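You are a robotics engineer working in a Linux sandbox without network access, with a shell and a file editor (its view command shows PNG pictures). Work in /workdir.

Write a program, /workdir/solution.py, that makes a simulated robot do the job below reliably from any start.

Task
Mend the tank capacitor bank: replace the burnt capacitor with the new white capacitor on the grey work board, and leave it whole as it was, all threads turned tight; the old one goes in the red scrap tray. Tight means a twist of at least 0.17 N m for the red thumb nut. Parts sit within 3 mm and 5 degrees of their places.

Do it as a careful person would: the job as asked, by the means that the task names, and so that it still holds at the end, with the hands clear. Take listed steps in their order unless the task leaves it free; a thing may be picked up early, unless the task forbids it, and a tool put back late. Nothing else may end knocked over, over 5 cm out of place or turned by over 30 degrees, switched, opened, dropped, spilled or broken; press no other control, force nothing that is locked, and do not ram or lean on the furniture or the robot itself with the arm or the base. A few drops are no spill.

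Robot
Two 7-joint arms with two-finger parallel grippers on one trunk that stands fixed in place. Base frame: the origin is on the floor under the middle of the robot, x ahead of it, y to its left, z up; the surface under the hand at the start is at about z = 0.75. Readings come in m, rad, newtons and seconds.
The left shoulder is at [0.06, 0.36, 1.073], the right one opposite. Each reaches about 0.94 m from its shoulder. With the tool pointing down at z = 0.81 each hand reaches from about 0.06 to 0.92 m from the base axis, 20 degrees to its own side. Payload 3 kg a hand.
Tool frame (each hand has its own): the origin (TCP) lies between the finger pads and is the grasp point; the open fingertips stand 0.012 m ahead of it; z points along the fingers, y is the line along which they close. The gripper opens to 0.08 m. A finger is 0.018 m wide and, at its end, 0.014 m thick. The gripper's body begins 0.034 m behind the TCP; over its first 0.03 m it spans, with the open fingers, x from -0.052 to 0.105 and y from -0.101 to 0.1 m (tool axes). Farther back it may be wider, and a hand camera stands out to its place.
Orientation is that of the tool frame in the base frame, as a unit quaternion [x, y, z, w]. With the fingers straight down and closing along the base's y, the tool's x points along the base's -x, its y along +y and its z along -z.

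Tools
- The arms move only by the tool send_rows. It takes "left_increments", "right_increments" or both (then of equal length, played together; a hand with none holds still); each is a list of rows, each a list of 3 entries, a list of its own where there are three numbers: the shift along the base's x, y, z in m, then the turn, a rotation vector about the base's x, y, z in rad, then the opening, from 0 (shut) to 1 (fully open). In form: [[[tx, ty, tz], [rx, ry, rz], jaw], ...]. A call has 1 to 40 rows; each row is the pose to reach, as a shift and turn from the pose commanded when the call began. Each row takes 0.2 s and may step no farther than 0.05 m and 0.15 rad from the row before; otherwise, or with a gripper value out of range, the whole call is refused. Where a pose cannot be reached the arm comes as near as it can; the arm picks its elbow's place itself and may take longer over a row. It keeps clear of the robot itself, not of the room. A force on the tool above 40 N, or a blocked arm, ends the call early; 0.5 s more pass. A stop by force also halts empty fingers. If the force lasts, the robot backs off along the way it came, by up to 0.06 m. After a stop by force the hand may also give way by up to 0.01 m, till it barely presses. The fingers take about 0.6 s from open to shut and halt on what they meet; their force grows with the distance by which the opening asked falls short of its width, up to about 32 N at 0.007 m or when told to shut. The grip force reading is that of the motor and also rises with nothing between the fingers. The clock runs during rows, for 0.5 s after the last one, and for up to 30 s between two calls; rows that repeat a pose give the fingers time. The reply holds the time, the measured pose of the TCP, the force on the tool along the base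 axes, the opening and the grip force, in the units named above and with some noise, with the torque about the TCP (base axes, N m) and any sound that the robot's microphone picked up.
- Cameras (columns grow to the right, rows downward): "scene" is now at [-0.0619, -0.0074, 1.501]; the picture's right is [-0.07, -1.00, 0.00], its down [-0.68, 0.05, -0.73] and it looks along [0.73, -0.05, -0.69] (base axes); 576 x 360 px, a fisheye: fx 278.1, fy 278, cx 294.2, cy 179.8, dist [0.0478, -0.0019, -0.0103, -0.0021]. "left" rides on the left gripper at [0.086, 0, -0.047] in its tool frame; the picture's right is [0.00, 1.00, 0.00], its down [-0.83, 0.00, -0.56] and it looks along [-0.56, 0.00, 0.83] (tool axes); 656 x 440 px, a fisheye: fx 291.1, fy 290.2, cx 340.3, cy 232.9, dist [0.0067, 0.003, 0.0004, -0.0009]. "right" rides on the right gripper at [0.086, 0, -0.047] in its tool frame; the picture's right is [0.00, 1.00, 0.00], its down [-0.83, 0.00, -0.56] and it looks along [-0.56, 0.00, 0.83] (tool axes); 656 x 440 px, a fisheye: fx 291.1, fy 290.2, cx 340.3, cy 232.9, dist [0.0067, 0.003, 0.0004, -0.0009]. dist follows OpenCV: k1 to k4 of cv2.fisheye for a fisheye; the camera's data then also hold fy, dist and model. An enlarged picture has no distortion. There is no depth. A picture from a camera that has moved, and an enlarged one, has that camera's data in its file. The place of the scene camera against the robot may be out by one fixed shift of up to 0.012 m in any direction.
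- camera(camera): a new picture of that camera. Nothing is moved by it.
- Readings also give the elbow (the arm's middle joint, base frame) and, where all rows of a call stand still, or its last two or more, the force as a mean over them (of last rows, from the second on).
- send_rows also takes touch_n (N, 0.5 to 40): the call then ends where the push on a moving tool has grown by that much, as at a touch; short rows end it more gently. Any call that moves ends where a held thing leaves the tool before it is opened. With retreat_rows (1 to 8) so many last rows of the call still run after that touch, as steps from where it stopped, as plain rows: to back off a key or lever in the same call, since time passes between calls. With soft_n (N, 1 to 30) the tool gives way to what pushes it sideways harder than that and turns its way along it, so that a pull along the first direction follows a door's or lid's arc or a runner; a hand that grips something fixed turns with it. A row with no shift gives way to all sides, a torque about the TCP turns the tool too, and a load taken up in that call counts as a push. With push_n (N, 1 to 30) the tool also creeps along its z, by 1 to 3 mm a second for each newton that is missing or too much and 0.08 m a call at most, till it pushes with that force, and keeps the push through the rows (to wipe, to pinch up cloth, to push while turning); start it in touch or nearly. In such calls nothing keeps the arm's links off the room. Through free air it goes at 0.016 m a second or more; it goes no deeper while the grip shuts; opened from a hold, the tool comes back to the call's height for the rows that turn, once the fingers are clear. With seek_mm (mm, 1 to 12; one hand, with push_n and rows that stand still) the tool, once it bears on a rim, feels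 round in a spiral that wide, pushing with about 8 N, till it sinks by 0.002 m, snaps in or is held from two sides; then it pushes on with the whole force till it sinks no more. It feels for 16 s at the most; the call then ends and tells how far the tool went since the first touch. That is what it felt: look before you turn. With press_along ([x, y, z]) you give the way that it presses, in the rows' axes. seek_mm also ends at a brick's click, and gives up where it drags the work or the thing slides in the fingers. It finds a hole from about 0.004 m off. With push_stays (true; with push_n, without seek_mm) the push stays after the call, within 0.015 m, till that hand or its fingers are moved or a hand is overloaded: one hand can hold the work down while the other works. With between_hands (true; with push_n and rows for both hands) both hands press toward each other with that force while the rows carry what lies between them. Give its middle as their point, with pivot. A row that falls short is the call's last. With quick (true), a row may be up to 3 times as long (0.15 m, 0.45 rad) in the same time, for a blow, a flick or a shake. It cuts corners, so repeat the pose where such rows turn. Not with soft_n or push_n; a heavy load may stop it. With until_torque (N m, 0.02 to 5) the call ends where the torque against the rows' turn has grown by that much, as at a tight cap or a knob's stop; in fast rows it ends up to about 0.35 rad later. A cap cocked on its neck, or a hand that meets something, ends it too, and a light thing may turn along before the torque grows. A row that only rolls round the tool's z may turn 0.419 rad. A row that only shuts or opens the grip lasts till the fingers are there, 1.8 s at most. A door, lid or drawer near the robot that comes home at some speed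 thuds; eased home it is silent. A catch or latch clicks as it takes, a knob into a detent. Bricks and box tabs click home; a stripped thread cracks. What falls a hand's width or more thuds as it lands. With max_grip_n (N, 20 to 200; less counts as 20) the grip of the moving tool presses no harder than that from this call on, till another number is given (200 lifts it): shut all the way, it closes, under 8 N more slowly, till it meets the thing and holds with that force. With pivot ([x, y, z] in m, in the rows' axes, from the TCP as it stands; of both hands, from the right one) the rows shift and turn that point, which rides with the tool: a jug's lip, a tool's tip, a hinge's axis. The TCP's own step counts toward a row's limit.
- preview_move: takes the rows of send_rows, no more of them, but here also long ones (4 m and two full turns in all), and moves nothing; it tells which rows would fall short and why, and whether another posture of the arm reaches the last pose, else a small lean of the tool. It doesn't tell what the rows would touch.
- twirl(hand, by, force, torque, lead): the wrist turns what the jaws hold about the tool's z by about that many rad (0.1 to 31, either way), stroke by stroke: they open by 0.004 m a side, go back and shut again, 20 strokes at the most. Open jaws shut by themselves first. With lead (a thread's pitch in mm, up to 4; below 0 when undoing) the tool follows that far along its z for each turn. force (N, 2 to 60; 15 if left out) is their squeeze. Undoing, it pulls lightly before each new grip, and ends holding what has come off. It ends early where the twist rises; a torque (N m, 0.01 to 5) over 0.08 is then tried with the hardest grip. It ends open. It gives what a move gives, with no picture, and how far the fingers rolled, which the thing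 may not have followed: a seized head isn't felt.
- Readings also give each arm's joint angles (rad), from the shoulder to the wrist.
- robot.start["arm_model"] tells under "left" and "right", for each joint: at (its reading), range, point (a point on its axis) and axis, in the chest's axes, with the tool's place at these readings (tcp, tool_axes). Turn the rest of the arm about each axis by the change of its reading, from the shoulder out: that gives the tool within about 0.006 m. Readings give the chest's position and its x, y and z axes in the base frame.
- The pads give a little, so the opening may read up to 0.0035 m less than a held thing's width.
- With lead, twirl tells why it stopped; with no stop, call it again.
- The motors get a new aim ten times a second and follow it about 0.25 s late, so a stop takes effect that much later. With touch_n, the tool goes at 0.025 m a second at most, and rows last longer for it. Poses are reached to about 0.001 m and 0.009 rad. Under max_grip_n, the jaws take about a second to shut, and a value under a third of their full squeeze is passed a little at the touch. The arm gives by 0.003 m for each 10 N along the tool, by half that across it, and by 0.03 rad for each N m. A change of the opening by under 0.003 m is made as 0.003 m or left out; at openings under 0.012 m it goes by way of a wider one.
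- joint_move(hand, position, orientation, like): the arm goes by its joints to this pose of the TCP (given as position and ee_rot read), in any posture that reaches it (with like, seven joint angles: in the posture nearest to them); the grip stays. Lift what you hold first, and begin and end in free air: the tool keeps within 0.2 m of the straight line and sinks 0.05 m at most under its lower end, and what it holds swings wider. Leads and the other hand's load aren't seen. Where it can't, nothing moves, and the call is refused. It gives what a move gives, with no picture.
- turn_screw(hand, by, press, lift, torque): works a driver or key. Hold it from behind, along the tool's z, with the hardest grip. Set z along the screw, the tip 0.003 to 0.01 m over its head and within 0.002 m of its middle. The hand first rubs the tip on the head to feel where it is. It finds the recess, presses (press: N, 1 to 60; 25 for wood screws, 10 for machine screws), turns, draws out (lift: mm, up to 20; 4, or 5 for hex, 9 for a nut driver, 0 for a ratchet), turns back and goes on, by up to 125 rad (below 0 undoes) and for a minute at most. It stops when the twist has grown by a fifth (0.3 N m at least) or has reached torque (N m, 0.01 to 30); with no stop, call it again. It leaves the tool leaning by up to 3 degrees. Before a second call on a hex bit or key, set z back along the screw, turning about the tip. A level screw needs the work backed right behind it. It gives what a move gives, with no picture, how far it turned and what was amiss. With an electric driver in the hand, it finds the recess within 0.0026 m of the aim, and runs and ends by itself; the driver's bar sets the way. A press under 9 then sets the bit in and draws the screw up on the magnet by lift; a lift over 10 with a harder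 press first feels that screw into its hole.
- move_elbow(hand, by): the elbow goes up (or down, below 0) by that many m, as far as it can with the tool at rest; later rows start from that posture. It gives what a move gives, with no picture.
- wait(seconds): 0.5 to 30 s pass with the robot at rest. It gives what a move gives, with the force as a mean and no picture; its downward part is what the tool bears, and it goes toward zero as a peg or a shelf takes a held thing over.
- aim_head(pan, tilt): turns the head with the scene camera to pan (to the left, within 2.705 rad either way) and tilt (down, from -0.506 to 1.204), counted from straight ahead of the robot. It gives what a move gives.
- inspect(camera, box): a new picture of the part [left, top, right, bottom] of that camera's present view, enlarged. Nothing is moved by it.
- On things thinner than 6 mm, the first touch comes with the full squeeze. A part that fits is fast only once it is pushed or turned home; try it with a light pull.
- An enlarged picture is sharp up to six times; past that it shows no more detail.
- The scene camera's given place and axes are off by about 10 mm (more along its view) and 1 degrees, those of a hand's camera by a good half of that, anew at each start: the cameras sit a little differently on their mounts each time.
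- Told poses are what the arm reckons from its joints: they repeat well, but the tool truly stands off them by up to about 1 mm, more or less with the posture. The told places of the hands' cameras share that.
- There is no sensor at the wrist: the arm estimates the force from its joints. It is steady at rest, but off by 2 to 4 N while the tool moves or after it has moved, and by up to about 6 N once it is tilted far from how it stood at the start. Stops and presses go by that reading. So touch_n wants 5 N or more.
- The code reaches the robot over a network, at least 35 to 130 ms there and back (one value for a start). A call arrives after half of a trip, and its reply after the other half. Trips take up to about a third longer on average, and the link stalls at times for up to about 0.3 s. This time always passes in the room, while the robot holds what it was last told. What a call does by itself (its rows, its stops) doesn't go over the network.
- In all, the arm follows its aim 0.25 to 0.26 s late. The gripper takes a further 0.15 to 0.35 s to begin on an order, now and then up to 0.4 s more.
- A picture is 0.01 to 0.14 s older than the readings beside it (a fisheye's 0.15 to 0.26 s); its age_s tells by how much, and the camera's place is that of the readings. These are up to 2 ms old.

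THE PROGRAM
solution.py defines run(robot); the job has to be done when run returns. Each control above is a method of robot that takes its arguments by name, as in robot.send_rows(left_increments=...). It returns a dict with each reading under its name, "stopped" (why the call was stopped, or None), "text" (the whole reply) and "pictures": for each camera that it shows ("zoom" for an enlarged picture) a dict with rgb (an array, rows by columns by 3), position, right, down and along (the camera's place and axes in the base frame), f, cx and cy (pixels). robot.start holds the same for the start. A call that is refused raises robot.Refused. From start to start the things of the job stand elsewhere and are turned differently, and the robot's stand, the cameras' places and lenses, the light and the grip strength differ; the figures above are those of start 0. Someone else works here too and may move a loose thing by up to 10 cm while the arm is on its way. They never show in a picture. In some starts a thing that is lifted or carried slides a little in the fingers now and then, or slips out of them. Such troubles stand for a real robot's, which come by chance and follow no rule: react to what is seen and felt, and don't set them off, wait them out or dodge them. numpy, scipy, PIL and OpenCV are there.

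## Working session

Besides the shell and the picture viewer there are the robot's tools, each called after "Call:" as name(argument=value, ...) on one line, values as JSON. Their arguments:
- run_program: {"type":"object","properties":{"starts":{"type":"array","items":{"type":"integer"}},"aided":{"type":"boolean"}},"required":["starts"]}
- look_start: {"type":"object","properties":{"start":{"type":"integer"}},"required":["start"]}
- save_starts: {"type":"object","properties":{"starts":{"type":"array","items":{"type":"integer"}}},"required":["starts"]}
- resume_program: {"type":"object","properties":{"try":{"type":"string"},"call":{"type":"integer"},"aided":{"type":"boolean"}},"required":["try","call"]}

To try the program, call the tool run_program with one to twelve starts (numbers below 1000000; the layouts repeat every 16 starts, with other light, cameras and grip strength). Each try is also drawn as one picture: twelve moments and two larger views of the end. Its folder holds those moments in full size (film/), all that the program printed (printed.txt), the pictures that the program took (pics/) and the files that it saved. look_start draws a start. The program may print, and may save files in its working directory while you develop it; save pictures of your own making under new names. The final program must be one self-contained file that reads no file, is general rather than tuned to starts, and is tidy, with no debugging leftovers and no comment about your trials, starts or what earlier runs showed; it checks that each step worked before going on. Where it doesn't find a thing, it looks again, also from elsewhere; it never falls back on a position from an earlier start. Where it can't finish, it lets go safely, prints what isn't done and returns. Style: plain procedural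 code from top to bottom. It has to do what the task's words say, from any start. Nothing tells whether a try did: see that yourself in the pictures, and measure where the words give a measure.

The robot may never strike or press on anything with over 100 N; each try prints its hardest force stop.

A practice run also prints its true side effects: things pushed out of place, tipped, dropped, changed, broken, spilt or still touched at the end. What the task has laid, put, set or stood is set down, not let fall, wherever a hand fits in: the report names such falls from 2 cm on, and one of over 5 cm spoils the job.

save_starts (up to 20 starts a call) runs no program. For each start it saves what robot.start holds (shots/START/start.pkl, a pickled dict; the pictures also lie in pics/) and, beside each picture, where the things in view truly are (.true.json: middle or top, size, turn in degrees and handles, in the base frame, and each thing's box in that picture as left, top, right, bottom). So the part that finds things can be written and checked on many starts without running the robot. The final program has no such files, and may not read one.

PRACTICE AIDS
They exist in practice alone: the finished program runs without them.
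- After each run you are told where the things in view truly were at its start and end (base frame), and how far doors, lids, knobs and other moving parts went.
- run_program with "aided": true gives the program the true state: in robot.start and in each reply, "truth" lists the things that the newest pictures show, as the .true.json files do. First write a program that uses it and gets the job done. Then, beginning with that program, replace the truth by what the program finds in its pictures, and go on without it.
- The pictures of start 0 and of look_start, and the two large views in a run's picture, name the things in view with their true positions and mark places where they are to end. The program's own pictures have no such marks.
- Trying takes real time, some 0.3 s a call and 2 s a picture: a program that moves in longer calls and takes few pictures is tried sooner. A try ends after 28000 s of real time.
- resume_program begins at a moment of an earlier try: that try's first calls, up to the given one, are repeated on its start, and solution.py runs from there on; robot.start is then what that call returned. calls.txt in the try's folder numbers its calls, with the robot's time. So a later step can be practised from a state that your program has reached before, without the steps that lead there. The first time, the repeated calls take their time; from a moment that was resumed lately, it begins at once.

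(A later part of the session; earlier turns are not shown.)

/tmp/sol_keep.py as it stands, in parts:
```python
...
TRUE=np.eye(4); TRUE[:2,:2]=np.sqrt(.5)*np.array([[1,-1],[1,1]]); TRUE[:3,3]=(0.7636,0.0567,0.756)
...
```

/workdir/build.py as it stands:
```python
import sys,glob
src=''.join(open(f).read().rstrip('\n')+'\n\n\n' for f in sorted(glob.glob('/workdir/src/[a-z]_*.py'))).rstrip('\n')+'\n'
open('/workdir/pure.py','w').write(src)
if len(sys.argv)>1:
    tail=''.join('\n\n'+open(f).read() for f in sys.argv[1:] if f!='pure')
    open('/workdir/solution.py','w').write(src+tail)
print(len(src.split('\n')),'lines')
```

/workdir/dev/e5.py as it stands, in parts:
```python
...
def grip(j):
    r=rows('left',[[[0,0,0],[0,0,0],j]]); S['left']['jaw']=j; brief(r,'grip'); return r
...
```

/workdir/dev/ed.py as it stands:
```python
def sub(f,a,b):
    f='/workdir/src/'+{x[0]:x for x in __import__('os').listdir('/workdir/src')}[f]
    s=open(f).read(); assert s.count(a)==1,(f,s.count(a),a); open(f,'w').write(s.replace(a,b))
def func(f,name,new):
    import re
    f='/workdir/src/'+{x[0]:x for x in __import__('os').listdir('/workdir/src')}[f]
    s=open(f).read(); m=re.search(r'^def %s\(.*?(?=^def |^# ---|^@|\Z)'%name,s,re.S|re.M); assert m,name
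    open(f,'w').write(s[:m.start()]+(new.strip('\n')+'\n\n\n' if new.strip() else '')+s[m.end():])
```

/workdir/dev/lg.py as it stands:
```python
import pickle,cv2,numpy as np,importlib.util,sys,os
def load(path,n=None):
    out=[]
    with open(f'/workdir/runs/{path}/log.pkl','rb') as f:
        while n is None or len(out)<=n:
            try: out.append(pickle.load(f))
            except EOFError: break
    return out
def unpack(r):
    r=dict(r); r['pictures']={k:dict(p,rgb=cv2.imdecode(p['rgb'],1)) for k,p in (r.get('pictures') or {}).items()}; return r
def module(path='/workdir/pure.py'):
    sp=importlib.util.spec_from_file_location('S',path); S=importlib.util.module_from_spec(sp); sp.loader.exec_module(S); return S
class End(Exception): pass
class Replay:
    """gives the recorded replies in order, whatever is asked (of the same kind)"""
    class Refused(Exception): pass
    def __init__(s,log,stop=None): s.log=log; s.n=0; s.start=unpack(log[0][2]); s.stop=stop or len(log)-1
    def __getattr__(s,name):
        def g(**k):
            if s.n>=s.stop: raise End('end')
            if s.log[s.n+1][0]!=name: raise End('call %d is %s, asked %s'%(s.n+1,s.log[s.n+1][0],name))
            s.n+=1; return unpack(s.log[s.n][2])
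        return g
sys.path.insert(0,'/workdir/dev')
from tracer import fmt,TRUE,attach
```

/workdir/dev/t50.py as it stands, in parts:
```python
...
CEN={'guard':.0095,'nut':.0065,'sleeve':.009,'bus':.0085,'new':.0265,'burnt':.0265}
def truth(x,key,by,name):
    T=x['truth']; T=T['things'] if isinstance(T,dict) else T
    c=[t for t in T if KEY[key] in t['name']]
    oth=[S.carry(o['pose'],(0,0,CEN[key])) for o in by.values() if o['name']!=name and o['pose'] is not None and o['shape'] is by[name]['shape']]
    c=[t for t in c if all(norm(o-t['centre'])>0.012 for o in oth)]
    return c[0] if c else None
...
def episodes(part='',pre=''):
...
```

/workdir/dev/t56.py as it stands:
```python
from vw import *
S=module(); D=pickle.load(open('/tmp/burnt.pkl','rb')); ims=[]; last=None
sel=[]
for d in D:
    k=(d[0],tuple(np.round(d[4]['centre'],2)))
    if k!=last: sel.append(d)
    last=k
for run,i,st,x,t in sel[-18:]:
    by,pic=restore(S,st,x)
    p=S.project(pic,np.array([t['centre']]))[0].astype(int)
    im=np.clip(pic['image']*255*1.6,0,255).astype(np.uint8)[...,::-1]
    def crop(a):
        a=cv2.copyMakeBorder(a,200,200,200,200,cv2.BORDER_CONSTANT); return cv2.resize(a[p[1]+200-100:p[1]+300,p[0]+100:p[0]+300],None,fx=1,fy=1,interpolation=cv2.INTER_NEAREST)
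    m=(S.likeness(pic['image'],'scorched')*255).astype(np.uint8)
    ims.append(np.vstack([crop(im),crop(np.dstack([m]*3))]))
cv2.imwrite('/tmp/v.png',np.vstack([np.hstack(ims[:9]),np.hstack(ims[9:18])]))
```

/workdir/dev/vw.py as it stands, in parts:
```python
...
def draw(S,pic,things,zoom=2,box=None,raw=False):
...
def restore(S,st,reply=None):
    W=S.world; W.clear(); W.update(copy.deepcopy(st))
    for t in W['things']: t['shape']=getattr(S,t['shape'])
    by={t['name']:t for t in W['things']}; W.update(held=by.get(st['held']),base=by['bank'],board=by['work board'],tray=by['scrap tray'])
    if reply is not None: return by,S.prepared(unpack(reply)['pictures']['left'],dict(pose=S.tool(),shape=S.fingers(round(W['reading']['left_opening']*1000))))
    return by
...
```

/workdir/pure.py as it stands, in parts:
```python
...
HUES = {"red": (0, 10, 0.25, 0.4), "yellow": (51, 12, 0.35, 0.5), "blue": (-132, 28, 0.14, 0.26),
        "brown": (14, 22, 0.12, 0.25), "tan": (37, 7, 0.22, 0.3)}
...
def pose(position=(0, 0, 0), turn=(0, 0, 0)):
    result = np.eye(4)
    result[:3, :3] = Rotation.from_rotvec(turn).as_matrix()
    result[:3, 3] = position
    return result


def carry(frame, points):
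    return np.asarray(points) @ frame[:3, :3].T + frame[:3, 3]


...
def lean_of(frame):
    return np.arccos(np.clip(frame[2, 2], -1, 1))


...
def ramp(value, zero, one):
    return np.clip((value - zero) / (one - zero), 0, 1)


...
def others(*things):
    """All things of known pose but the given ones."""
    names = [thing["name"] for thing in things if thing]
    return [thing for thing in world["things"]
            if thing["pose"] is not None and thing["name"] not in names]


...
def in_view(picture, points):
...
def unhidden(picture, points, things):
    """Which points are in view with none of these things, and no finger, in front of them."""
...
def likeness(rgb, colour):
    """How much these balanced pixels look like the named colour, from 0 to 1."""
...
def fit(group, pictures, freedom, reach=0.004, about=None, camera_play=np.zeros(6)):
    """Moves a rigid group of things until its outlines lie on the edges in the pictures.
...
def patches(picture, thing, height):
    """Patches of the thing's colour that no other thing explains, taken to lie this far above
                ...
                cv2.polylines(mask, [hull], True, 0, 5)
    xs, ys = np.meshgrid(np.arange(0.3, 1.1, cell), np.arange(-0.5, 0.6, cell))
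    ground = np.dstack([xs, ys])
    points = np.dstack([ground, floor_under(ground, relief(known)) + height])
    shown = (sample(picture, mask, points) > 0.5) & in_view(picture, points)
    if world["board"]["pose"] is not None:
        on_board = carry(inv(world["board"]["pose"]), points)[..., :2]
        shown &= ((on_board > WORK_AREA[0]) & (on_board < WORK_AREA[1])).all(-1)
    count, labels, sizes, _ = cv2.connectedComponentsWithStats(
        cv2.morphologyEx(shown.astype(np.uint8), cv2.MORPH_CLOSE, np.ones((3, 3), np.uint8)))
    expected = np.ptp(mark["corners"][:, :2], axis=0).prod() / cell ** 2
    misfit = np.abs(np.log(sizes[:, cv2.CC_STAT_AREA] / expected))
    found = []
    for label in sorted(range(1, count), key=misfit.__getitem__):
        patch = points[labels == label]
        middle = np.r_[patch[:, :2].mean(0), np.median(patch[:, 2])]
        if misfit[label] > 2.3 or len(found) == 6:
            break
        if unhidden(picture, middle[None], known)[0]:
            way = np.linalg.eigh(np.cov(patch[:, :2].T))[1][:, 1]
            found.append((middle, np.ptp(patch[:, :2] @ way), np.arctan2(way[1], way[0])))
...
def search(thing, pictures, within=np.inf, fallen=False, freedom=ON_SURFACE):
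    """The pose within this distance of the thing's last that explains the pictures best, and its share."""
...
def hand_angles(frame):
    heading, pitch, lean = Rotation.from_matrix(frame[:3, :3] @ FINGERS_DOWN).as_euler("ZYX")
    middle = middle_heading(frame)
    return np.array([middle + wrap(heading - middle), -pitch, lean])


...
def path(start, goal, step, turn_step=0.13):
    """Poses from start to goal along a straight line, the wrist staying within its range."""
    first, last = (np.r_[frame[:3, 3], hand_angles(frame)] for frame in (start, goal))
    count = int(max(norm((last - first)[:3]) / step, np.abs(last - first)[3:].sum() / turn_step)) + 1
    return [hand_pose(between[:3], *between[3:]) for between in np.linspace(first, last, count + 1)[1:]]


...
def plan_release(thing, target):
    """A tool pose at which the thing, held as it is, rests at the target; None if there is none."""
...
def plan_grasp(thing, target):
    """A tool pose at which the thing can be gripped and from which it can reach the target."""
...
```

View /tmp/v.png

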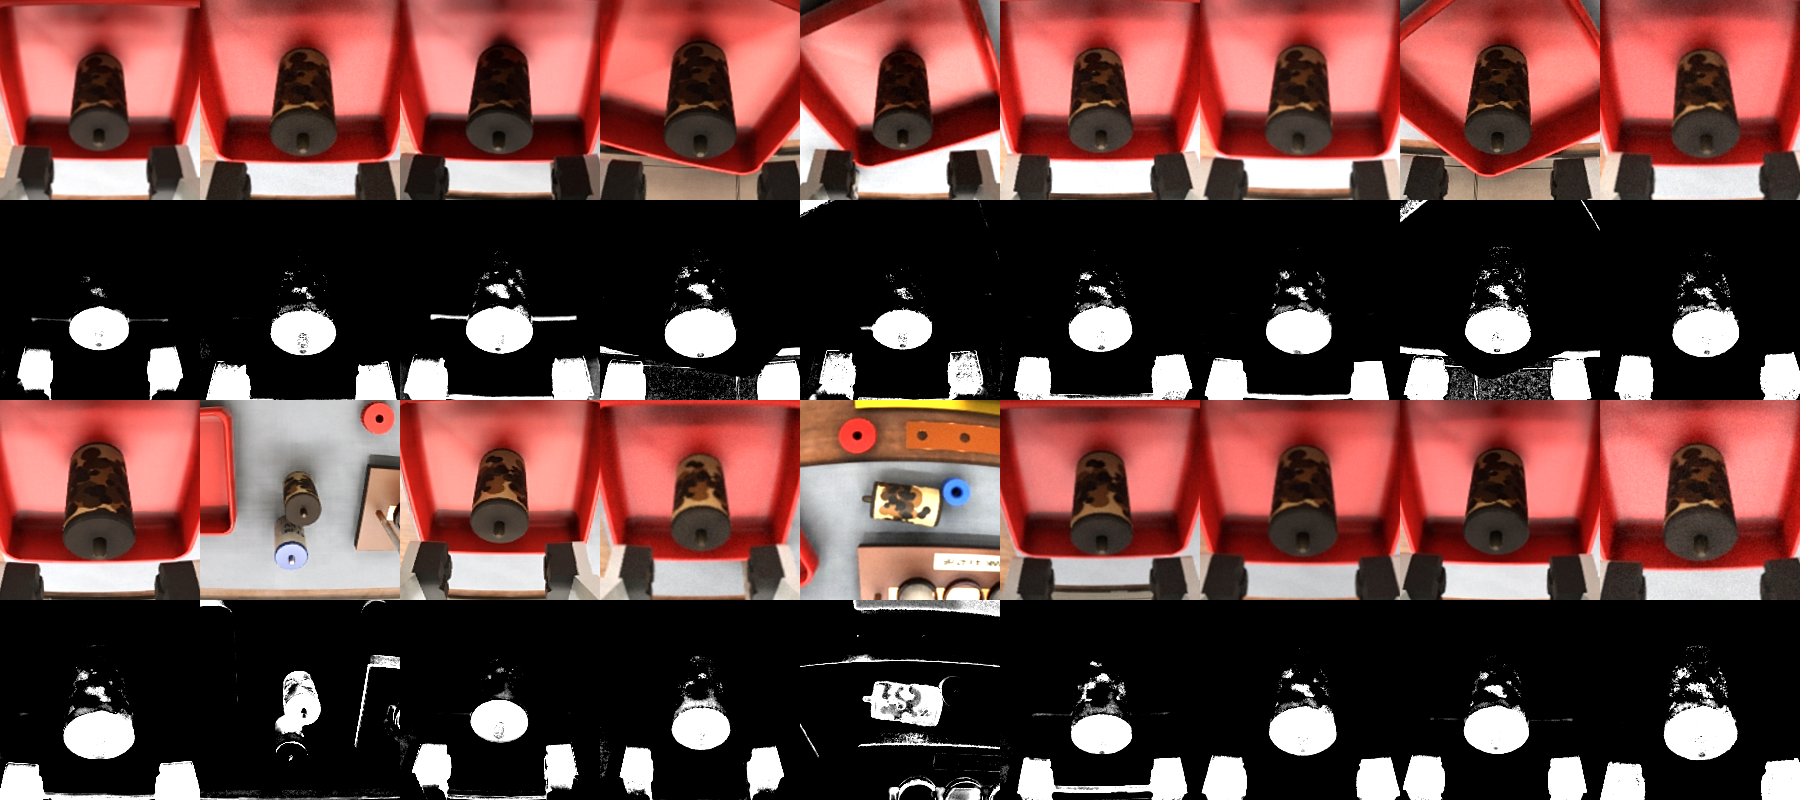

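```bash
cd /workdir && python3 - <<'EOF'
exec(open('/workdir/dev/ed.py').read())
func('b','likeness','''def likeness(rgb, colour):
    """How much these rows of balanced pixels look like the named colour, from 0 to 1."""
    red, green, blue = np.moveaxis(rgb, -1, 0)
    level = rgb.max(-1)
    saturation = (level - rgb.min(-1)) / (level + 0.03)
    if colour == "grey":
        return ramp(saturation, 0.2, 0.1) * ramp(level, 0.2, 0.3)
    if colour == "scorched":
        # Soot is less neutral than a shadow on the board, and paler than one on wood unless lit by red.
        soot = ramp(level, 0.32, 0.24) * ramp(saturation - 0.5 * level, -0.045, 0.025)
        lit_red = cv2.dilate(likeness(rgb, "red") * ramp(level, 0.3, 0.4), np.ones((1, 61), np.uint8))
        lit_red *= ramp(red - 2.5 * green, 0.05, 0.0)
        return np.maximum(soot * np.maximum(ramp(saturation, 0.47, 0.37), lit_red), likeness(rgb, "tan"))
    hue = np.degrees(np.arctan2(1.732 * (green - blue), 2 * red - green - blue))
    middle, span, pale, full = HUES[colour]
    return ramp(np.abs(hue - middle), span + 5, span - 2) * ramp(saturation, pale, full)
''')
EOF
python3 build.py; cd dev; python3 t56.py; cat > t60.py <<'EOF'
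"""burnt capacitor: tracking share at the truth, and search, over all recorded pictures"""
from vw import *
S=module(); D=pickle.load(open('/tmp/burnt.pkl','rb')); norm=np.linalg.norm; part=int(sys.argv[1]); last=None; n=0
for run,i,st,x,t in D:
    by,pic=restore(S,st,x); c=np.array(t['centre']); th=by['burnt capacitor']
    if norm(c-pic['eye'])>0.3 or not S.in_view(pic,c[None]+np.array([[0.02,0.02,0],[-0.02,-0.02,0],[0.02,-0.02,0],[-0.02,0.02,0]])).all() or not S.unhidden(pic,c[None]+S.UP*0.02,S.others(th))[0]: continue
    n+=1
    if n%2!=part: continue
    sh0=None
    if not t.get('tilt'): sh0=S.fit([dict(th,pose=S.pose(c-S.UP*0.0265))],[pic],S.ON_SURFACE)[1]
    o=''
    if th['pose'] is None:
        T,sh=S.search(dict(th,pose=S.pose(c)),[pic],fallen=True)
        o='-' if T is None else '%s%.0fmm l%.0f %.2f'%('!!'*int(norm(S.carry(T,(0,0,.0265))-c)>0.01),norm(S.carry(T,(0,0,.0265))-c)*1e3,np.degrees(S.lean_of(T)),sh)
    print(run[1:3]+run[9:],i,'d%.0f'%(norm(c-pic['eye'])*1e3),'tray'*int(norm((c-by['scrap tray']['pose'][:3,3])[:2])<0.04),t.get('tilt'),sh0 and round(sh0,2),o,flush=True)
EOF
export OMP_NUM_THREADS=1; (timeout 550 python3 t60.py 0 > /tmp/a.txt 2>&1 &); timeout 550 python3 t60.py 1 > /tmp/b.txt 2>&1; sleep 10; sort -k1,1 -k2,2n /tmp/a.txt /tmp/b.txt | paste - - | column -t -s$'\t' | cut -c1-120
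```

```text
1412 linesbash: column: command not found
```

View /tmp/v.png

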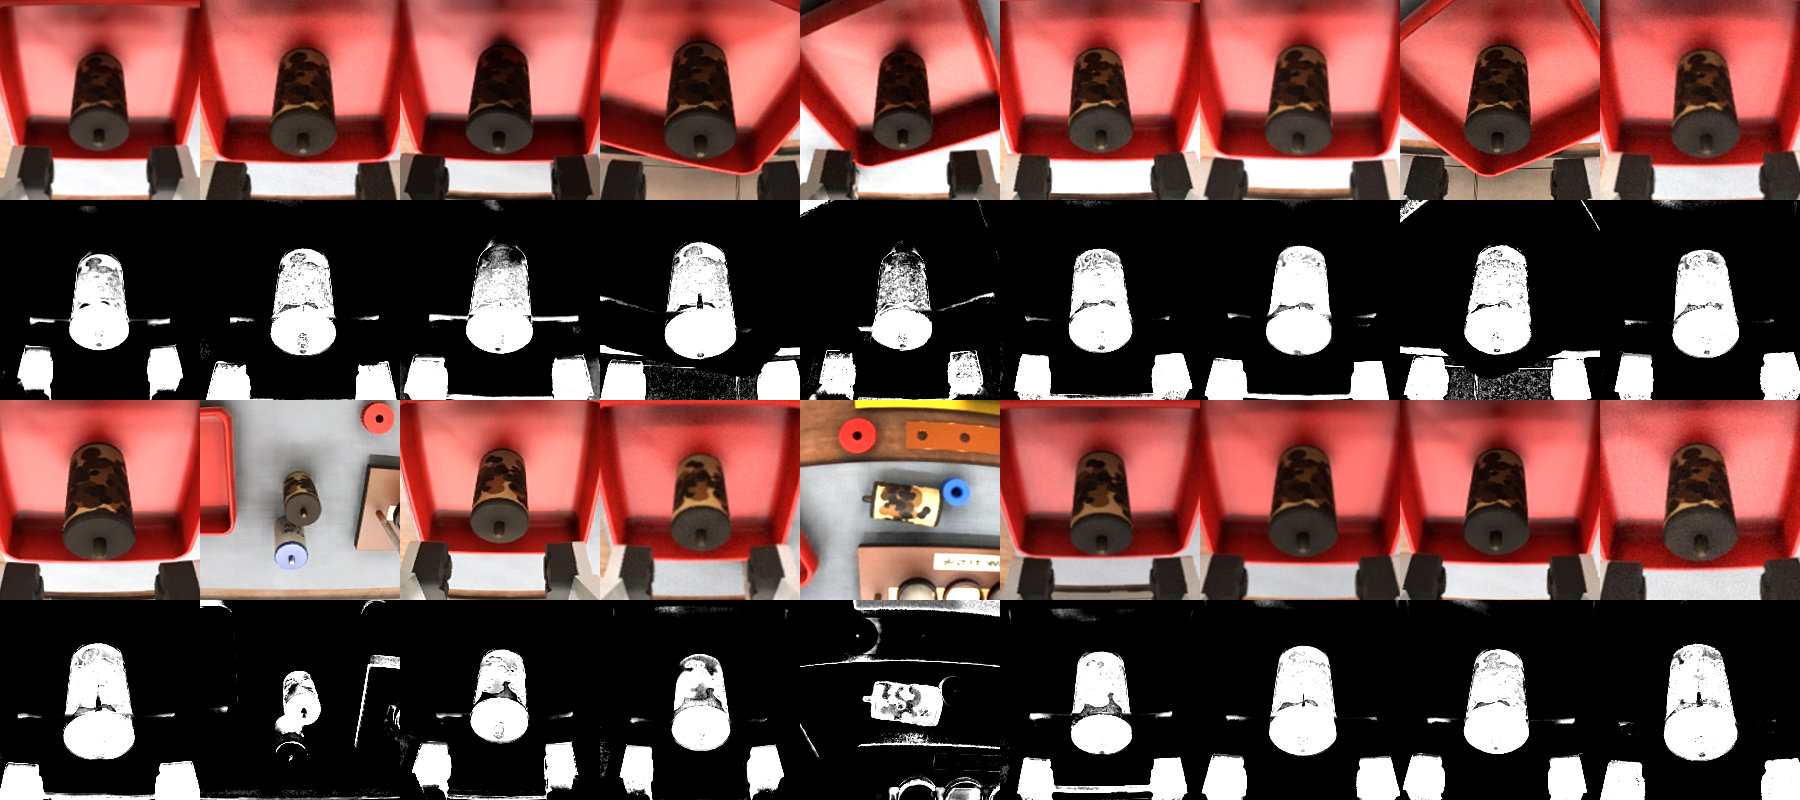

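```bash
sort -k1,1 -k2,2n /tmp/a.txt /tmp/b.txt | paste -d'|' - - - | cut -c1-150
```

```text
1712 155 d217  90 None 6mm l90 0.86|1712 157 d261  90 None 1mm l90 0.94|1712 159 d190  90 None !!132mm l90 0.53
1712 161 d178  90 None 1mm l90 0.90|1712 163 d284  90 None !!19mm l0 0.56|1712 165 d188  90 None !!350mm l90 0.78
1712 167 d198  90 None 1mm l90 0.76|1712 173 d201  90 None 1mm l90 0.97|1712 175 d261  90 None 1mm l90 0.83
1712 183 d188  90 None !!267mm l90 0.75|1712 185 d198  90 None 0mm l90 0.77|1712 189 d190  90 None !!128mm l90 0.53
1712 191 d180  90 None !!15mm l46 0.52|1712 195 d188  90 None !!132mm l90 0.56|1712 197 d178  90 None 1mm l90 0.90
172 218 d217  0 1.0 2mm l0 0.97|176 220 d198  90 None !!232mm l90 0.54|176 222 d174  90 None !!213mm l90 0.51
176 224 d191  90 None !!17mm l46 0.67|176 226 d210  90 None 2mm l90 0.84|176 232 d268  90 None !!242mm l90 0.54
178 216 d128 tray 0 0.87 |1844 137 d113 tray 0 0.82 |1845 135 d121 tray 0 0.84 
1846 134 d127 tray 0 0.84 |1847 137 d130 tray 0 0.86 |1848 152 d134 tray 0 0.91 
1849 139 d140 tray 0 0.89 |1850 136 d128 tray 0 0.87 |1851 139 d128 tray 0 0.86 
1852 147 d117 tray 0 0.9 |1853 147 d140 tray 0 0.84 |1854 137 d132 tray 0 0.91 
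1855 137 d128 tray 0 0.84 |190 153 d127 tray 0 0.89 |190 155 d200 tray 0 0.96 1mm l0 0.99
190 157 d255 tray 0 0.9 !!73mm l90 0.61|190 159 d295 tray 0 0.93 !!278mm l90 0.61|190 161 d199 tray 0 0.89 1mm l0 0.89
190 165 d287 tray 0 1.0 1mm l0 1.00|190 167 d254 tray 0 0.9 !!73mm l90 0.56|190 169 d296 tray 0 0.78 !!272mm l90 0.59
190 173 d265 tray 0 0.88 !!73mm l90 0.50|190 179 d175 tray 0 0.99 1mm l0 0.99|190 181 d148 tray 0 0.95 1mm l0 0.95
190 183 d238 tray 0 0.82 !!251mm l46 0.70|191 136 d127 tray 0 0.85 |191 138 d201 tray 0 0.98 1mm l0 0.99
191 140 d201 tray 0 0.75 !!201mm l46 0.78|191 142 d292 tray 0 0.92 !!228mm l90 0.55|191 148 d161 tray 0 0.94 1mm l0 0.95
191 150 d152 tray 0 0.7 1mm l0 0.69|191 152 d254 tray 0 0.95 1mm l0 0.95|191 154 d286 tray 0 0.86 !!245mm l90 0.60
191 170 d273 tray 0 0.62 1mm l0 0.62|191 172 d241 tray 0 0.94 !!27mm l90 0.62|1910 135 d118 tray 0 0.92 
1910 137 d192 tray 0 0.98 1mm l0 0.97|1910 143 d191 tray 0 0.71 !!199mm l46 0.77|1910 145 d287 tray 0 0.92 !!277mm l46 0.48
1910 147 d300 tray 0 0.59 !!242mm l46 0.59|1910 151 d152 tray 0 0.98 1mm l0 0.96|1910 153 d142 tray 0 0.88 1mm l0 0.84
1910 155 d246 tray 0 1.0 1mm l0 1.00|1910 163 d186 tray 0 0.99 1mm l0 0.97|1910 165 d190 tray 0 0.86 1mm l0 0.92
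1910 169 d283 tray 0 0.91 !!211mm l90 0.56|1910 173 d263 tray 0 0.9 1mm l0 0.89|192 151 d221  0 0.86 2mm l0 0.86
192 153 d183  0 0.94 2mm l0 0.91|192 155 d181  0 0.89 2mm l0 0.92|192 157 d156  0 0.86 
192 169 d144 tray 0 0.97 |192 171 d215 tray 0 0.99 2mm l0 0.99|192 173 d213 tray 0 0.78 2mm l0 0.77
192 175 d286 tray 0 0.8 !!305mm l46 0.48|192 181 d174 tray 0 0.92 2mm l0 0.94|192 183 d166 tray 0 0.74 2mm l0 0.73
192 185 d269 tray 0 0.98 2mm l0 0.99|192 187 d170 tray 0 1.0 2mm l0 1.00|192 189 d177 tray 0 0.88 1mm l0 0.89
193 209 d140 tray 0 0.81 |193 211 d216 tray 0 0.85 1mm l0 0.80|193 217 d215 tray 0 0.9 1mm l0 0.90
193 221 d175 tray 0 0.71 5mm l46 0.50|193 223 d167 tray 0 0.68 2mm l0 0.69|193 225 d268 tray 0 0.79 1mm l0 0.80
193 227 d171 tray 0 0.84 1mm l0 0.81|193 229 d178 tray 0 0.78 2mm l0 0.79|195 135 d203  90 None 1mm l90 0.92
195 137 d187  90 None !!159mm l90 0.63|195 139 d201  90 None 1mm l90 0.98|195 141 d238  90 None 1mm l90 0.96
195 143 d172  90 None 1mm l90 0.99|195 145 d229  90 None 2mm l90 0.70|195 147 d187  90 None !!77mm l46 0.52
195 149 d200  90 None 1mm l90 0.92|195 151 d262  90 None !!16mm l46 0.73|195 153 d186  90 None !!206mm l90 0.52
195 155 d200  90 None !!20mm l0 0.73|195 159 d186  90 None !!206mm l90 0.52|195 161 d200  90 None !!20mm l0 0.78
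195 165 d172  90 None !!175mm l90 0.62|195 167 d225  90 None 1mm l90 0.85|195 171 d187  90 None !!206mm l90 0.53
195 173 d200  90 None 7mm l90 0.70|195 177 d187  90 None !!183mm l90 0.42|195 179 d179  90 None !!20mm l46 0.57
195 183 d187  90 None !!208mm l90 0.50|195 185 d202  90 None 3mm l90 0.71|196 138 d134 tray 0 0.78 
196 140 d206 tray 0 1.0 2mm l0 1.00|196 142 d276 tray 0 0.91 !!60mm l90 0.51|196 146 d208 tray 0 0.74 2mm l0 0.73
196 154 d166 tray 0 0.99 2mm l0 0.99|196 156 d159 tray 0 0.69 1mm l0 0.65|196 158 d260 tray 0 1.0 2mm l0 1.00
196 160 d272 tray 0 0.93 !!58mm l90 0.52|196 166 d176 tray 0 0.95 !!215mm l90 0.54|196 168 d185 tray 0 0.7 !!15mm l90 0.78
196 176 d280 tray 0 0.8 1mm l0 0.82|197 154 d124 tray 0 0.79 |197 156 d198 tray 0 0.94 1mm l0 0.95
197 162 d198 tray 0 0.69 !!199mm l46 0.77|197 170 d157 tray 0 0.95 1mm l0 0.96|197 172 d150 tray 0 0.65 1mm l0 0.66
197 174 d251 tray 0 0.97 1mm l0 0.97|197 176 d283 tray 0 0.89 !!19mm l90 0.60|197 188 d270 tray 0 0.68 2mm l0 0.67
198 154 d128 tray 0 0.84 |198 156 d203 tray 0 1.0 2mm l0 1.00|198 158 d282 tray 0 0.88 !!15mm l90 0.63
198 162 d204 tray 0 0.89 2mm l0 0.88|198 164 d295 tray 0 0.92 !!283mm l46 0.43|198 170 d163 tray 0 1.0 2mm l0 1.00
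198 172 d156 tray 0 0.8 1mm l0 0.83|198 174 d257 tray 0 0.96 2mm l0 0.96|198 176 d292 tray 0 0.9 !!136mm l90 0.45
198 182 d207 tray 0 0.97 !!268mm l90 0.50|198 184 d197 tray 0 0.9 2mm l0 0.92|199 174 d116 tray 0 0.89 
199 176 d193 tray 0 0.92 1mm l0 0.90|199 182 d193 tray 0 0.79 2mm l0 0.79|199 184 d282 tray 0 0.94 !!277mm l0 0.50
199 190 d153 tray 0 0.95 1mm l0 0.93|199 192 d144 tray 0 0.84 1mm l0 0.82|199 194 d245 tray 0 0.96 1mm l0 0.95
199 204 d166 tray 0 0.95 1mm l0 0.95|199 206 d144 tray 0 0.87 1mm l0 0.89|199 208 d264 tray 0 0.68 2mm l0 0.67
199 210 d292 tray 0 0.86 !!37mm l46 0.78|199 212 d225 tray 0 0.93 1mm l0 0.91|
```

```bash
cd /workdir && python3 - <<'EOF'
exec(open('/workdir/dev/ed.py').read())
sub('b','''        return np.maximum(soot * np.maximum(ramp(saturation, 0.47, 0.37), lit_red), likeness(rgb, "tan"))
''','''        soot *= np.maximum(ramp(saturation, 0.47, 0.37), lit_red)
        return np.maximum(soot, likeness(rgb, "tan") * ramp(saturation, 0.68, 0.58))
''')
EOF
python3 build.py; cd dev; cat > t57.py <<'EOF'
from vw import *
S=module(); D=pickle.load(open('/tmp/burnt.pkl','rb')); ims=[]
for run,i,st,x,t in D:
    if (run[1:3]+run[9:],i) not in (('198',182),('196',166),('195',137),('195',155)): continue
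    by,pic=restore(S,st,x); c=np.array(t['centre']); th=dict(by['burnt capacitor'],pose=S.pose(c))
    print(run,i,[((m-c)*1e3).round().tolist()+[round(l*1e3)] for m,l,_ in S.patches(pic,th,0.023 if not t.get('tilt') else 0.013)])
    T,sh=S.search(th,[pic],fallen=True)
    a=draw(S,pic,[dict(th,pose=T)],zoom=1)
    m=(S.likeness(pic['image'],'scorched')*255).astype(np.uint8)
    ims.append(cv2.resize(np.hstack([a,np.dstack([m]*3)]),None,fx=0.7,fy=0.7,interpolation=cv2.INTER_AREA))
cv2.imwrite('/tmp/v.png',np.vstack([np.hstack(ims[:2]),np.hstack(ims[2:])]))
EOF
python3 t57.py
```

```text
1413 lines
019_start5 137 [[6.0, 53.0, -6.0, 192], [-14.0, 105.0, 14.0, 43], [200.0, 105.0, 0.0, 127], [89.0, 4.0, 14.0, 126], [21.0, 205.0, -6.0, 123], [24.0, -223.0, -6.0, 88]]
019_start5 155 [[80.0, -17.0, 20.0, 60], [117.0, -144.0, -6.0, 255], [-6.0, 105.0, 14.0, 51], [-4.0, 126.0, -1.0, 181], [2.0, 1.0, 0.0, 65], [-157.0, 24.0, -6.0, 121]]
019_start6 166 [[-36.0, 55.0, -7.0, 164], [290.0, 241.0, -7.0, 40], [140.0, 140.0, -7.0, 186], [258.0, 227.0, 7.0, 37], [169.0, 150.0, 7.0, 126], [4.0, -8.0, -3.0, 56]]
019_start8 182 [[261.0, 230.0, 7.0, 50], [206.0, 52.0, -7.0, 74], [-48.0, 50.0, -13.0, 102], [142.0, 160.0, -7.0, 181], [71.0, 248.0, -8.0, 31], [-173.0, 68.0, -13.0, 38]]
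```

View /tmp/v.png

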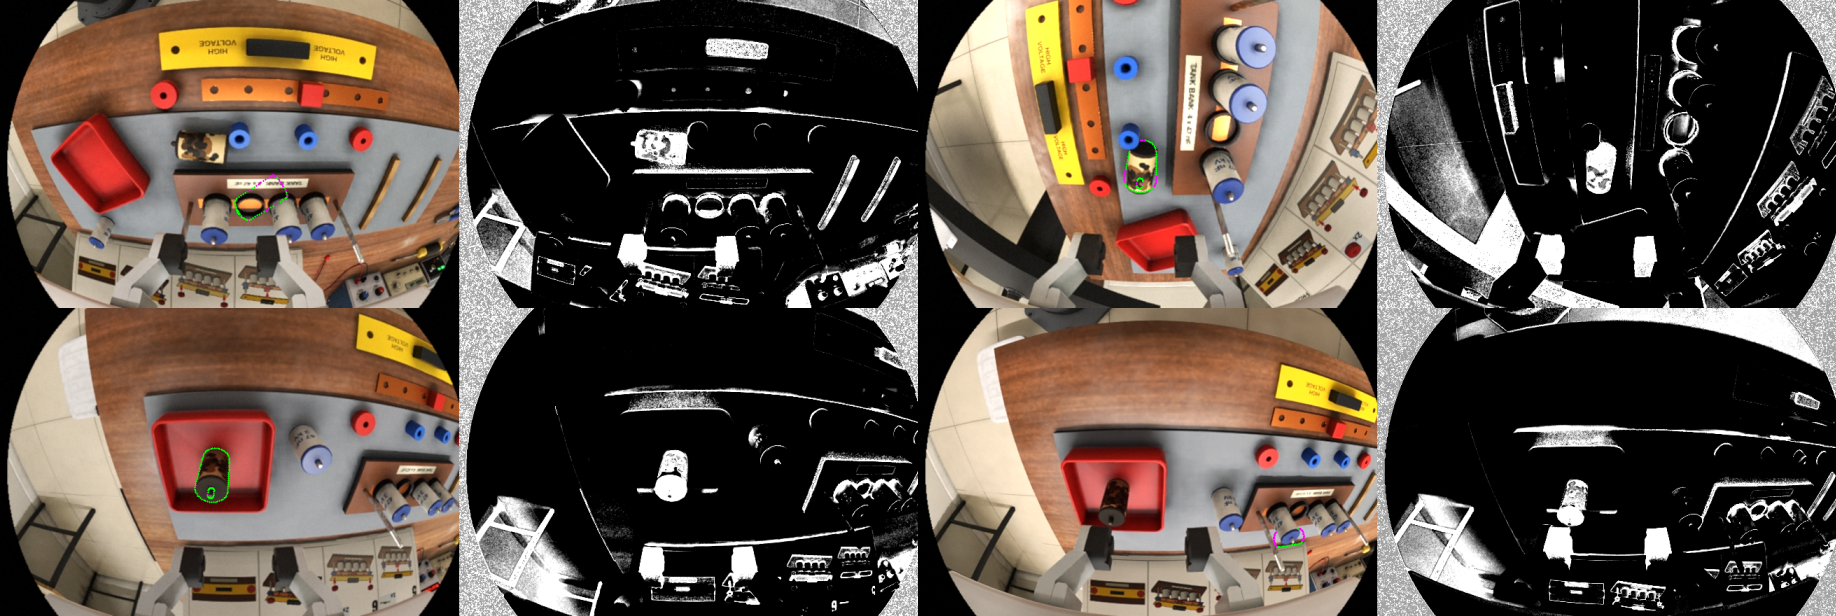

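```bash
cd /workdir && python3 - <<'EOF'
exec(open('/workdir/dev/ed.py').read())
sub('b','''    count, labels, sizes, _ = cv2.connectedComponentsWithStats(
        cv2.morphologyEx(shown.astype(np.uint8), cv2.MORPH_CLOSE, np.ones((3, 3), np.uint8)))
    expected = np.ptp(mark["corners"][:, :2], axis=0).prod() / cell ** 2
    misfit = np.abs(np.log(sizes[:, cv2.CC_STAT_AREA] / expected))
''','''    thickness, width, length = sorted(np.ptp(mark["corners"], axis=0) / cell)
    shown = cv2.morphologyEx(shown.astype(np.uint8), cv2.MORPH_CLOSE, np.ones((3, 3), np.uint8))
    if thickness > 12:
        shown = cv2.morphologyEx(shown, cv2.MORPH_OPEN, np.ones((5, 5), np.uint8))
    count, labels, sizes, _ = cv2.connectedComponentsWithStats(shown)
    misfit = np.abs(np.log(sizes[:, cv2.CC_STAT_AREA] / (width * length)))
''')
EOF
python3 build.py; cd dev; export OMP_NUM_THREADS=1; (timeout 550 python3 t60.py 0 > /tmp/a.txt 2>&1 &); timeout 550 python3 t60.py 1 > /tmp/b.txt 2>&1; sleep 10; cat /tmp/a.txt /tmp/b.txt | wc -l;  sort -k1,1 -k2,2n /tmp/a.txt /tmp/b.txt | grep -E '!!|-$' | paste -d'|' - - - | cut -c1-150;  awk '$4=="tray" && $6<0.7' /tmp/a.txt /tmp/b.txt
```

```text
1415 lines
152
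1712 163 d284  90 None !!19mm l0 0.54|1712 165 d188  90 None !!10mm l90 0.67|1712 175 d261  90 None !!16mm l0 0.43
1712 189 d190  90 None !!16mm l46 0.56|1712 195 d188  90 None !!16mm l46 0.59|176 220 d198  90 None !!13mm l90 0.79
176 222 d174  90 None !!10mm l90 0.73|176 232 d268  90 None !!14mm l90 0.77|190 159 d295 tray 0 0.93 !!246mm l90 0.25
190 169 d296 tray 0 0.81 !!245mm l90 0.25|191 170 d273 tray 0 0.62 !!181mm l46 0.60|1910 147 d300 tray 0 0.59 !!33mm l46 0.76
192 175 d286 tray 0 0.8 !!32mm l90 0.48|195 149 d200  90 None !!97mm l90 0.78|195 155 d200  90 None !!20mm l0 0.73
195 161 d200  90 None !!20mm l0 0.78|195 173 d200  90 None !!97mm l90 0.74|195 179 d179  90 None !!20mm l46 0.58
196 168 d185 tray 0 0.7 !!15mm l90 0.73|198 182 d207 tray 0 0.97 !!22mm l90 0.65|199 210 d292 tray 0 0.86 !!37mm l46 0.76
193 223 d167 tray 0 0.68 2mm l0 0.67
196 156 d159 tray 0 0.69 2mm l0 0.67
197 162 d198 tray 0 0.69 1mm l0 0.71
197 172 d150 tray 0 0.65 1mm l0 0.66
199 208 d264 tray 0 0.68 5mm l46 0.58
191 170 d273 tray 0 0.62 !!181mm l46 0.60
1910 147 d300 tray 0 0.59 !!33mm l46 0.76
197 188 d270 tray 0 0.68 1mm l0 0.66
```

```bash
cd /workdir/dev && cat > t61.py <<'EOF'
from lg import *
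import glob
inv=np.linalg.inv; n=0
for run in sorted(glob.glob('/workdir/runs/01[2-9]_*')):
    run=os.path.basename(run)
    try: L=load(run)
    except Exception as e: continue
    n+=1; grip=None; pr=open(f'/workdir/runs/{run}/printed.txt').read()
    for i,(f,a,r) in enumerate(L):
        if 'left_position' not in r: continue
        rows=(a or {}).get('left_increments')
        P=(inv(TRUE)@np.r_[r['left_position'],1])[:3]*1e3
        if f=='send_rows' and rows:
            if rows[-1][2]==0 and r['left_opening']>0.012 and len(rows)==1: grip=(i,r['t'],P,r['left_opening'])
            if rows[-1][2]==0 and r['left_opening']<0.012 and prev['left_opening']>0.012 and prevshut and np.abs(rows[-1][0]).max()>0:
                print(run,i,'w%.0f'%(prev['left_opening']*1e3),'grip',grip and (grip[0],round(r['t']-grip[1],1),grip[2].round().tolist()),'from',P0.round(),'to',P.round(),'dt %.1f'%(r['t']-prev['t']),'rows',len(rows),'touch' in str(a.keys()),(r['stopped'] or '')[:30])
            prevshut=rows[-1][2]==0
        prev=r; P0=P
print(n)
EOF
python3 t61.py
```

```text
013_start24 102 w17 grip (100, 5.3, [84.0, 2.0, 82.0]) from [ 84.   2. 123.] to [-48.  78.  33.] dt 2.9 rows 13 False stopped in row 12 (left hand):
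013_start24 173 w19 grip (171, 2.2, [2.0, 121.0, 14.0]) from [  2. 121.  20.] to [  1. 121.  93.] dt 1.2 rows 11 False stopped in row 3 (left hand): 
016_start39 36 w24 grip None from [ 87.  67. 127.] to [113.  78. 126.] dt 1.2 rows 9 False stopped in row 4 (left hand): 
017_start14 168 w17 grip (166, 4.2, [-104.0, -4.0, 82.0]) from [-103.   -4.  123.] to [ -3.  77. 130.] dt 1.8 rows 12 False stopped in row 7 (left hand): 
018_start48 115 w20 grip (113, 3.9, [2.0, -1.0, 81.0]) from [  2.  -1. 125.] to [-24.  20. 134.] dt 1.4 rows 14 False stopped in row 4 (left hand): 
018_start48 177 w20 grip (175, 2.5, [-144.0, 117.0, 16.0]) from [-144.  118.   21.] to [-144.  118.  122.] dt 1.5 rows 13 False stopped in row 4 (left hand): 
018_start50 143 w25 grip (141, 2.6, [-159.0, -24.0, 42.0]) from [-159.  -23.   47.] to [-159.  -23.  154.] dt 1.5 rows 18 False stopped in row 5 (left hand): 
72
```

```bash
cd /workdir/dev && cat > t62.py <<'EOF'
"""graspability of all recorded drop outcomes (pose from the truth where round and flat, else from the search)"""
from t50 import *
S.arm_agrees=lambda f:True
import pickle,os
if not os.path.exists('/tmp/drops.pkl'):
    out=[]
    for run,c,name,key,pics in episodes():
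        P=[];t=None
        for i,st,x in pics[:3]:
            by,pic=restore(S,st,x); t=truth(x,key,by,name) or t; P.append(pic)
        if t is None or t['centre'][2]<0.7: continue
        L=(inv(TRUE)@np.r_[t['centre'],1])[:3]
        if abs(L[1])<0.004 and L[2]>0.06 and (abs(L[0])<0.004 or abs(abs(L[0])-0.084)<0.004): continue
        if key=='burnt' and norm((t['centre']-by['scrap tray']['pose'][:3,3])[:2])<0.04: continue
        tilt=t.get('tilt') or 0
        if key in('guard','bus') or 10<tilt<170:
            th=dict(by[name],pose=S.pose(t['centre'],(0,0,np.pi/4))); Q=P[1:] or P
            T,sh=S.search(th,Q,0.06,True); T2,s2=S.search(th,Q,0.06,True,S.ANYHOW)
            if s2-0.1>sh: T=T2
            if T is None: continue
        else: T=S.pose(t['centre'],(np.radians(tilt)*(key=='nut'),0,0))@S.pose(-S.UP*CEN[key])
        out.append((run,c,name,st,T,L,tilt))
    pickle.dump(out,open('/tmp/drops.pkl','wb'))
for run,c,name,st,T,L,tilt in pickle.load(open('/tmp/drops.pkl','rb')):
    by=restore(S,st)
    for t in by.values(): t.setdefault('toppled',False); t.setdefault('known',None)
    th=by[name]; th.update(pose=T,place='loose',toppled=S.lean_of(T)>S.STEEP); t0=time.time()
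    g=S.plan_grasp(th,'parked'); o='NONE'
    if g is not None:
        th['grip']=inv(g)@T; r=S.plan_release(th,'parked'); a=S.hand_angles(g)
        o='head %.0f tilt %.2f grip %s > %.0f'%(np.degrees(a[0]),a[1],(th['grip'][:3,3]*1e3).round(),np.degrees(S.lean_of(r@th['grip'])))
    if g is None or tilt or abs(a[1])>0.1: print(run[1:3]+run[9:],c,name,(L*1e3).round(),tilt,o,'%.0fs'%(time.time()-t0),flush=True)
EOF
timeout 570 python3 t62.py
```

```text
1639 231 guard [ -6. 128.   5.] 124 NONE 0s
171 83 nut 2 [114.  35.   6.] 180 NONE 2s
1710 39 nut 1 [-20. 138.   0.] 180 head -180 tilt -0.83 grip [-3.  0.  2.] > 106 0s
1710 56 nut 1 [ 17. 121.   0.] 180 head -45 tilt 0.45 grip [2. 0. 3.] > 106 0s
1710 100 nut 2 [121.  33.   6.] 0 NONE 1s
1712 149 burnt capacitor [ 72. 128.   7.] 90 head -80 tilt -0.53 grip [ 8.  0. 40.] > 0 0s
1714 39 nut 1 [21. 66.  6.] 180 head -45 tilt 0.52 grip [2. 0. 3.] > 106 0s
1714 66 nut 1 [113.  73.   6.] 180 head 75 tilt -0.82 grip [-3. -0.  2.] > 106 0s
1714 171 sleeve 1 [-37.  50.   9.] 0 head -225 tilt -0.45 grip [-9.  0. 20.] > 0 1s
1714 226 sleeve 2 [10. 38. 23.] 0 head -45 tilt 0.23 grip [ 4.  0. 16.] > 0 0s
1714 243 sleeve 2 [-41.  72.   9.] 0 head -60 tilt 0.45 grip [ 7.  0. 15.] > 0 1s
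172 111 sleeve 1 [-17.  61.   9.] 0 head -45 tilt 0.38 grip [ 8.  0. 20.] > 0 0s
172 135 sleeve 1 [-4. 66.  9.] 0 head -45 tilt 0.23 grip [ 3.  0. 14.] > 6 0s
173 93 sleeve 1 [-19.  56.   9.] 0 head -45 tilt 0.30 grip [ 5.  0. 16.] > 0 0s
173 144 bus bar [-6. 50. 10.] 90 head -45 tilt 0.38 grip [-15.   0.  14.] > 40 0s
175 39 nut 1 [-46.  10.  92.] 180 head -150 tilt -0.83 grip [-3.  0.  2.] > 106 0s
175 85 nut 2 [110.  20.  13.] 90 NONE 0s
176 218 burnt capacitor [-27.   9.  35.] 90 head -39 tilt 0.37 grip [-43.  -0.  21.] > 3 0s
177 102 nut 2 [128.  35.   6.] 0 NONE 1s
179 39 nut 1 [-33.  63.   6.] 0 head -45 tilt 0.38 grip [ 6.  0. 16.] > 0 0s
179 63 nut 1 [ 4. 67.  6.] 0 head -45 tilt 0.30 grip [ 5.  0. 16.] > 0 0s
179 133 guard [-0. 59. 19.] 15 head -33 tilt 0.30 grip [ 3.  1. 20.] > 0 0s
1850 146 new capacitor [-127.  -24.   13.] 90 head -139 tilt -0.15 grip [-37.   0.  -1.] > 34 0s
1850 162 new capacitor [-127.  -24.   13.] 90 head -139 tilt -0.15 grip [-37.   0.  -1.] > 34 0s
1850 182 new capacitor [-127.  -24.   13.] 90 head 41 tilt -0.00 grip [23.  0.  5.] > 57 0s
1912 43 nut 1 [-88.  35.  20.] 0 NONE 1s
193 93 sleeve 1 [-24.  93.   8.] 90 head -89 tilt 0.45 grip [11. -0.  3.] > 89 0s
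193 120 sleeve 1 [-192.  139.    2.] 90 head -46 tilt -0.38 grip [ 6. -0. 10.] > 40 0s
193 147 sleeve 1 [-192.  148.    3.] 180 head -45 tilt -0.00 grip [-0. -0. 14.] > 0 0s
194 93 sleeve 1 [-40. 122.   2.] 90 head -48 tilt 0.22 grip [10.  0.  5.] > 74 0s
194 120 sleeve 1 [-192.  139.    2.] 90 head -45 tilt -0.67 grip [ 2.  0. 11.] > 29 0s
195 133 burnt capacitor [-67.  71.  13.] 90 NONE 0s
```

```bash
cd /workdir/dev && cat > t63.py <<'EOF'
from t50 import *
from itertools import product
S.arm_agrees=lambda f:True
G=S.grasps
for run,c,name,st,T,L,tilt in pickle.load(open('/tmp/drops.pkl','rb')):
    by=restore(S,st)
    for t in by.values(): t.setdefault('toppled',False); t.setdefault('known',None)
    th=by[name]; th.update(pose=T,place='loose',toppled=S.lean_of(T)>S.STEEP); S.grasps=G
    if S.plan_grasp(th,'parked') is not None: continue
    o=[]
    for dx,dy in product((0,0.006,-0.006),(0,0.0045,-0.0045)):
        S.grasps=lambda t:[(c,g@S.pose((dx,dy,0))) for c,g in G(t)]
        g=S.plan_grasp(th,'parked')
        if g is not None: a=S.hand_angles(g); o.append('(%.0f,%.0f) h%.0f t%.2f'%(dx*1e3,dy*1e3,np.degrees(a[0]),a[1]))
    print(run[1:3]+run[9:],c,name,(L*1e3).round(),tilt,o,flush=True)
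EOF
timeout 570 python3 t63.py
```

```text
1639 231 guard [ -6. 128.   5.] 124 []
171 83 nut 2 [114.  35.   6.] 180 ['(6,4) h75 t-0.67']
1710 100 nut 2 [121.  33.   6.] 0 []
175 85 nut 2 [110.  20.  13.] 90 []
177 102 nut 2 [128.  35.   6.] 0 ['(-6,-4) h-105 t0.53']
1912 43 nut 1 [-88.  35.  20.] 0 []
195 133 burnt capacitor [-67.  71.  13.] 90 []
```

```bash
cd /workdir && cat dev/snap.py build.py dev/rec.py dev/lg.py; tail -12 runs/019_start12/calls.txt | cut -c1-150; tail -8 runs/019_start12/trace.txt | cut -c1-150
```

```text
from vw import *
# saves, for each picture of a run, the state just after it was taken; and each sink
run,path=sys.argv[1],sys.argv[2]; out=[]
def state(S):
    W=S.world; names={id(getattr(S,k)):k for k in ('NUT','SLEEVE','CAPACITOR','BURNT','BAR','GUARD','BASE','TRAY','BOARD')}
    return dict(things=[dict(copy.deepcopy({k:v for k,v in t.items() if k!='shape'}),shape=names[id(t['shape'])]) for t in W['things']],held=W['held'] and W['held']['name'],mount=W['mount'].copy(),gain=W['gain'].copy(),table=W['table'],reading={k:v for k,v in W['reading'].items() if k!='pictures'},opening=W['opening'])
def hook(S,R):
    f=S.take_picture
    def g():
        p=f(); out.append(('pic',R.n,state(S),R.log[R.n][2])); return p
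    S.take_picture=g; h=S.sink
    def sink(*a):
        st=state(S); r=h(*a); out.append(('sink',R.n,state(S),(a,r,st))); return r
    S.sink=sink
    S.print=lambda *a:None
L=load(run); S,R=replay(run,len(L)-1,path,hook); print(run,R.n,len(L)-1)
os.makedirs('/tmp/snap',exist_ok=True); pickle.dump(out,open(f'/tmp/snap/{run}.pkl','wb'))
import sys,glob
src=''.join(open(f).read().rstrip('\n')+'\n\n\n' for f in sorted(glob.glob('/workdir/src/[a-z]_*.py'))).rstrip('\n')+'\n'
open('/workdir/pure.py','w').write(src)
if len(sys.argv)>1:
    tail=''.join('\n\n'+open(f).read() for f in sys.argv[1:] if f!='pure')
    open('/workdir/solution.py','w').write(src+tail)
print(len(src.split('\n')),'lines')
import pickle as _pk, time as _tm, traceback as _tb
class _G:
    def __getattr__(s,n):
        if n in globals(): return globals()[n]
        raise AttributeError(n)
    def __setattr__(s,n,v): globals()[n]=v
def _pack(r):
    r=dict(r); r['pictures']={k:dict(p,rgb=cv2.imencode('.png',np.ascontiguousarray(p['rgb']))[1]) for k,p in (r.get('pictures') or {}).items()}; return r
class _Rec:
    def __init__(s,robot):
        s.robot=robot; s.start=robot.start; s.Refused=robot.Refused; s.f=open('log.pkl','wb'); _pk.dump(('start',{},_pack(robot.start)),s.f); s.n=0
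    def __getattr__(s,name):
        f=getattr(s.robot,name)
        def g(**k):
            s.n+=1
            try: r=f(**k)
            except s.Refused as e:
                _pk.dump((name,k,dict(refused=str(e))),s.f); s.f.flush(); raise
            _pk.dump((name,k,_pack(r)),s.f); s.f.flush(); return r
        return g
_run=run
def run(robot):
    R=_Rec(robot); f=open('trace.txt','w')
    attach(_G(),2,f,lambda:R.n)
    try: _run(R)
    except Exception: print(_tb.format_exc()[-900:])
    print('t',world['reading']['t'],'cpu',round(_tm.process_time()))
import pickle,cv2,numpy as np,importlib.util,sys,os
def load(path,n=None):
    out=[]
    with open(f'/workdir/runs/{path}/log.pkl','rb') as f:
        while n is None or len(out)<=n:
            try: out.append(pickle.load(f))
            except EOFError: break
    return out
def unpack(r):
    r=dict(r); r['pictures']={k:dict(p,rgb=cv2.imdecode(p['rgb'],1)) for k,p in (r.get('pictures') or {}).items()}; return r
def module(path='/workdir/pure.py'):
    sp=importlib.util.spec_from_file_location('S',path); S=importlib.util.module_from_spec(sp); sp.loader.exec_module(S); return S
class End(Exception): pass
class Replay:
    """gives the recorded replies in order, whatever is asked (of the same kind)"""
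    class Refused(Exception): pass
    def __init__(s,log,stop=None): s.log=log; s.n=0; s.start=unpack(log[0][2]); s.stop=stop or len(log)-1
    def __getattr__(s,name):
        def g(**k):
            if s.n>=s.stop: raise End('end')
            if s.log[s.n+1][0]!=name: raise End('call %d is %s, asked %s'%(s.n+1,s.log[s.n+1][0],name))
            s.n+=1; return unpack(s.log[s.n][2])
        return g
sys.path.insert(0,'/workdir/dev')
from tracer import fmt,TRUE,attach
41 105.2 s send_rows
42 106.3 s send_rows
43 108.4 s wait
44 111.5 s send_rows
45 111.6 s camera
46 113.6 s send_rows
47 113.6 s camera
48 117.3 s send_rows
49 117.3 s camera
50 121.7 s send_rows
51 122.9 s send_rows
52 124.0 s send_rows
 111.5 45    track_bank = 0.8723 <1.0 0.2 -0.3 y0.1 l0.0> 0.8723
 111.5 45    search nut 1 (pic) = (<-87.3 34.6 13.3 y41.3 l0.0>,1) 
 113.6 47    track_bank = 0.8571 <0.8 0.6 -0.3 y0.0 l0.0> 0.8571
 117.3 49    track_bank = 0.6817 <0.9 -0.2 -0.3 y0.1 l0.0> 0.6817
 117.3 49    search nut 1 (pic,pic) 0.06 = (<-87.6 34.9 13.3 y37.2 l0.0>,1) 
 117.3 49    search nut 1 (pic,pic) 0.06 = (<-87.5 35.3 13.7 y36.7 l1.9>,1) 
 117.3 49    examine nut 1 <-87.3 34.6 13.3 y41.3 l0.0> = True <-87.6 34.9 13.3 y37.2 l0.0> loose
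 117.3 49 > withdraw
```

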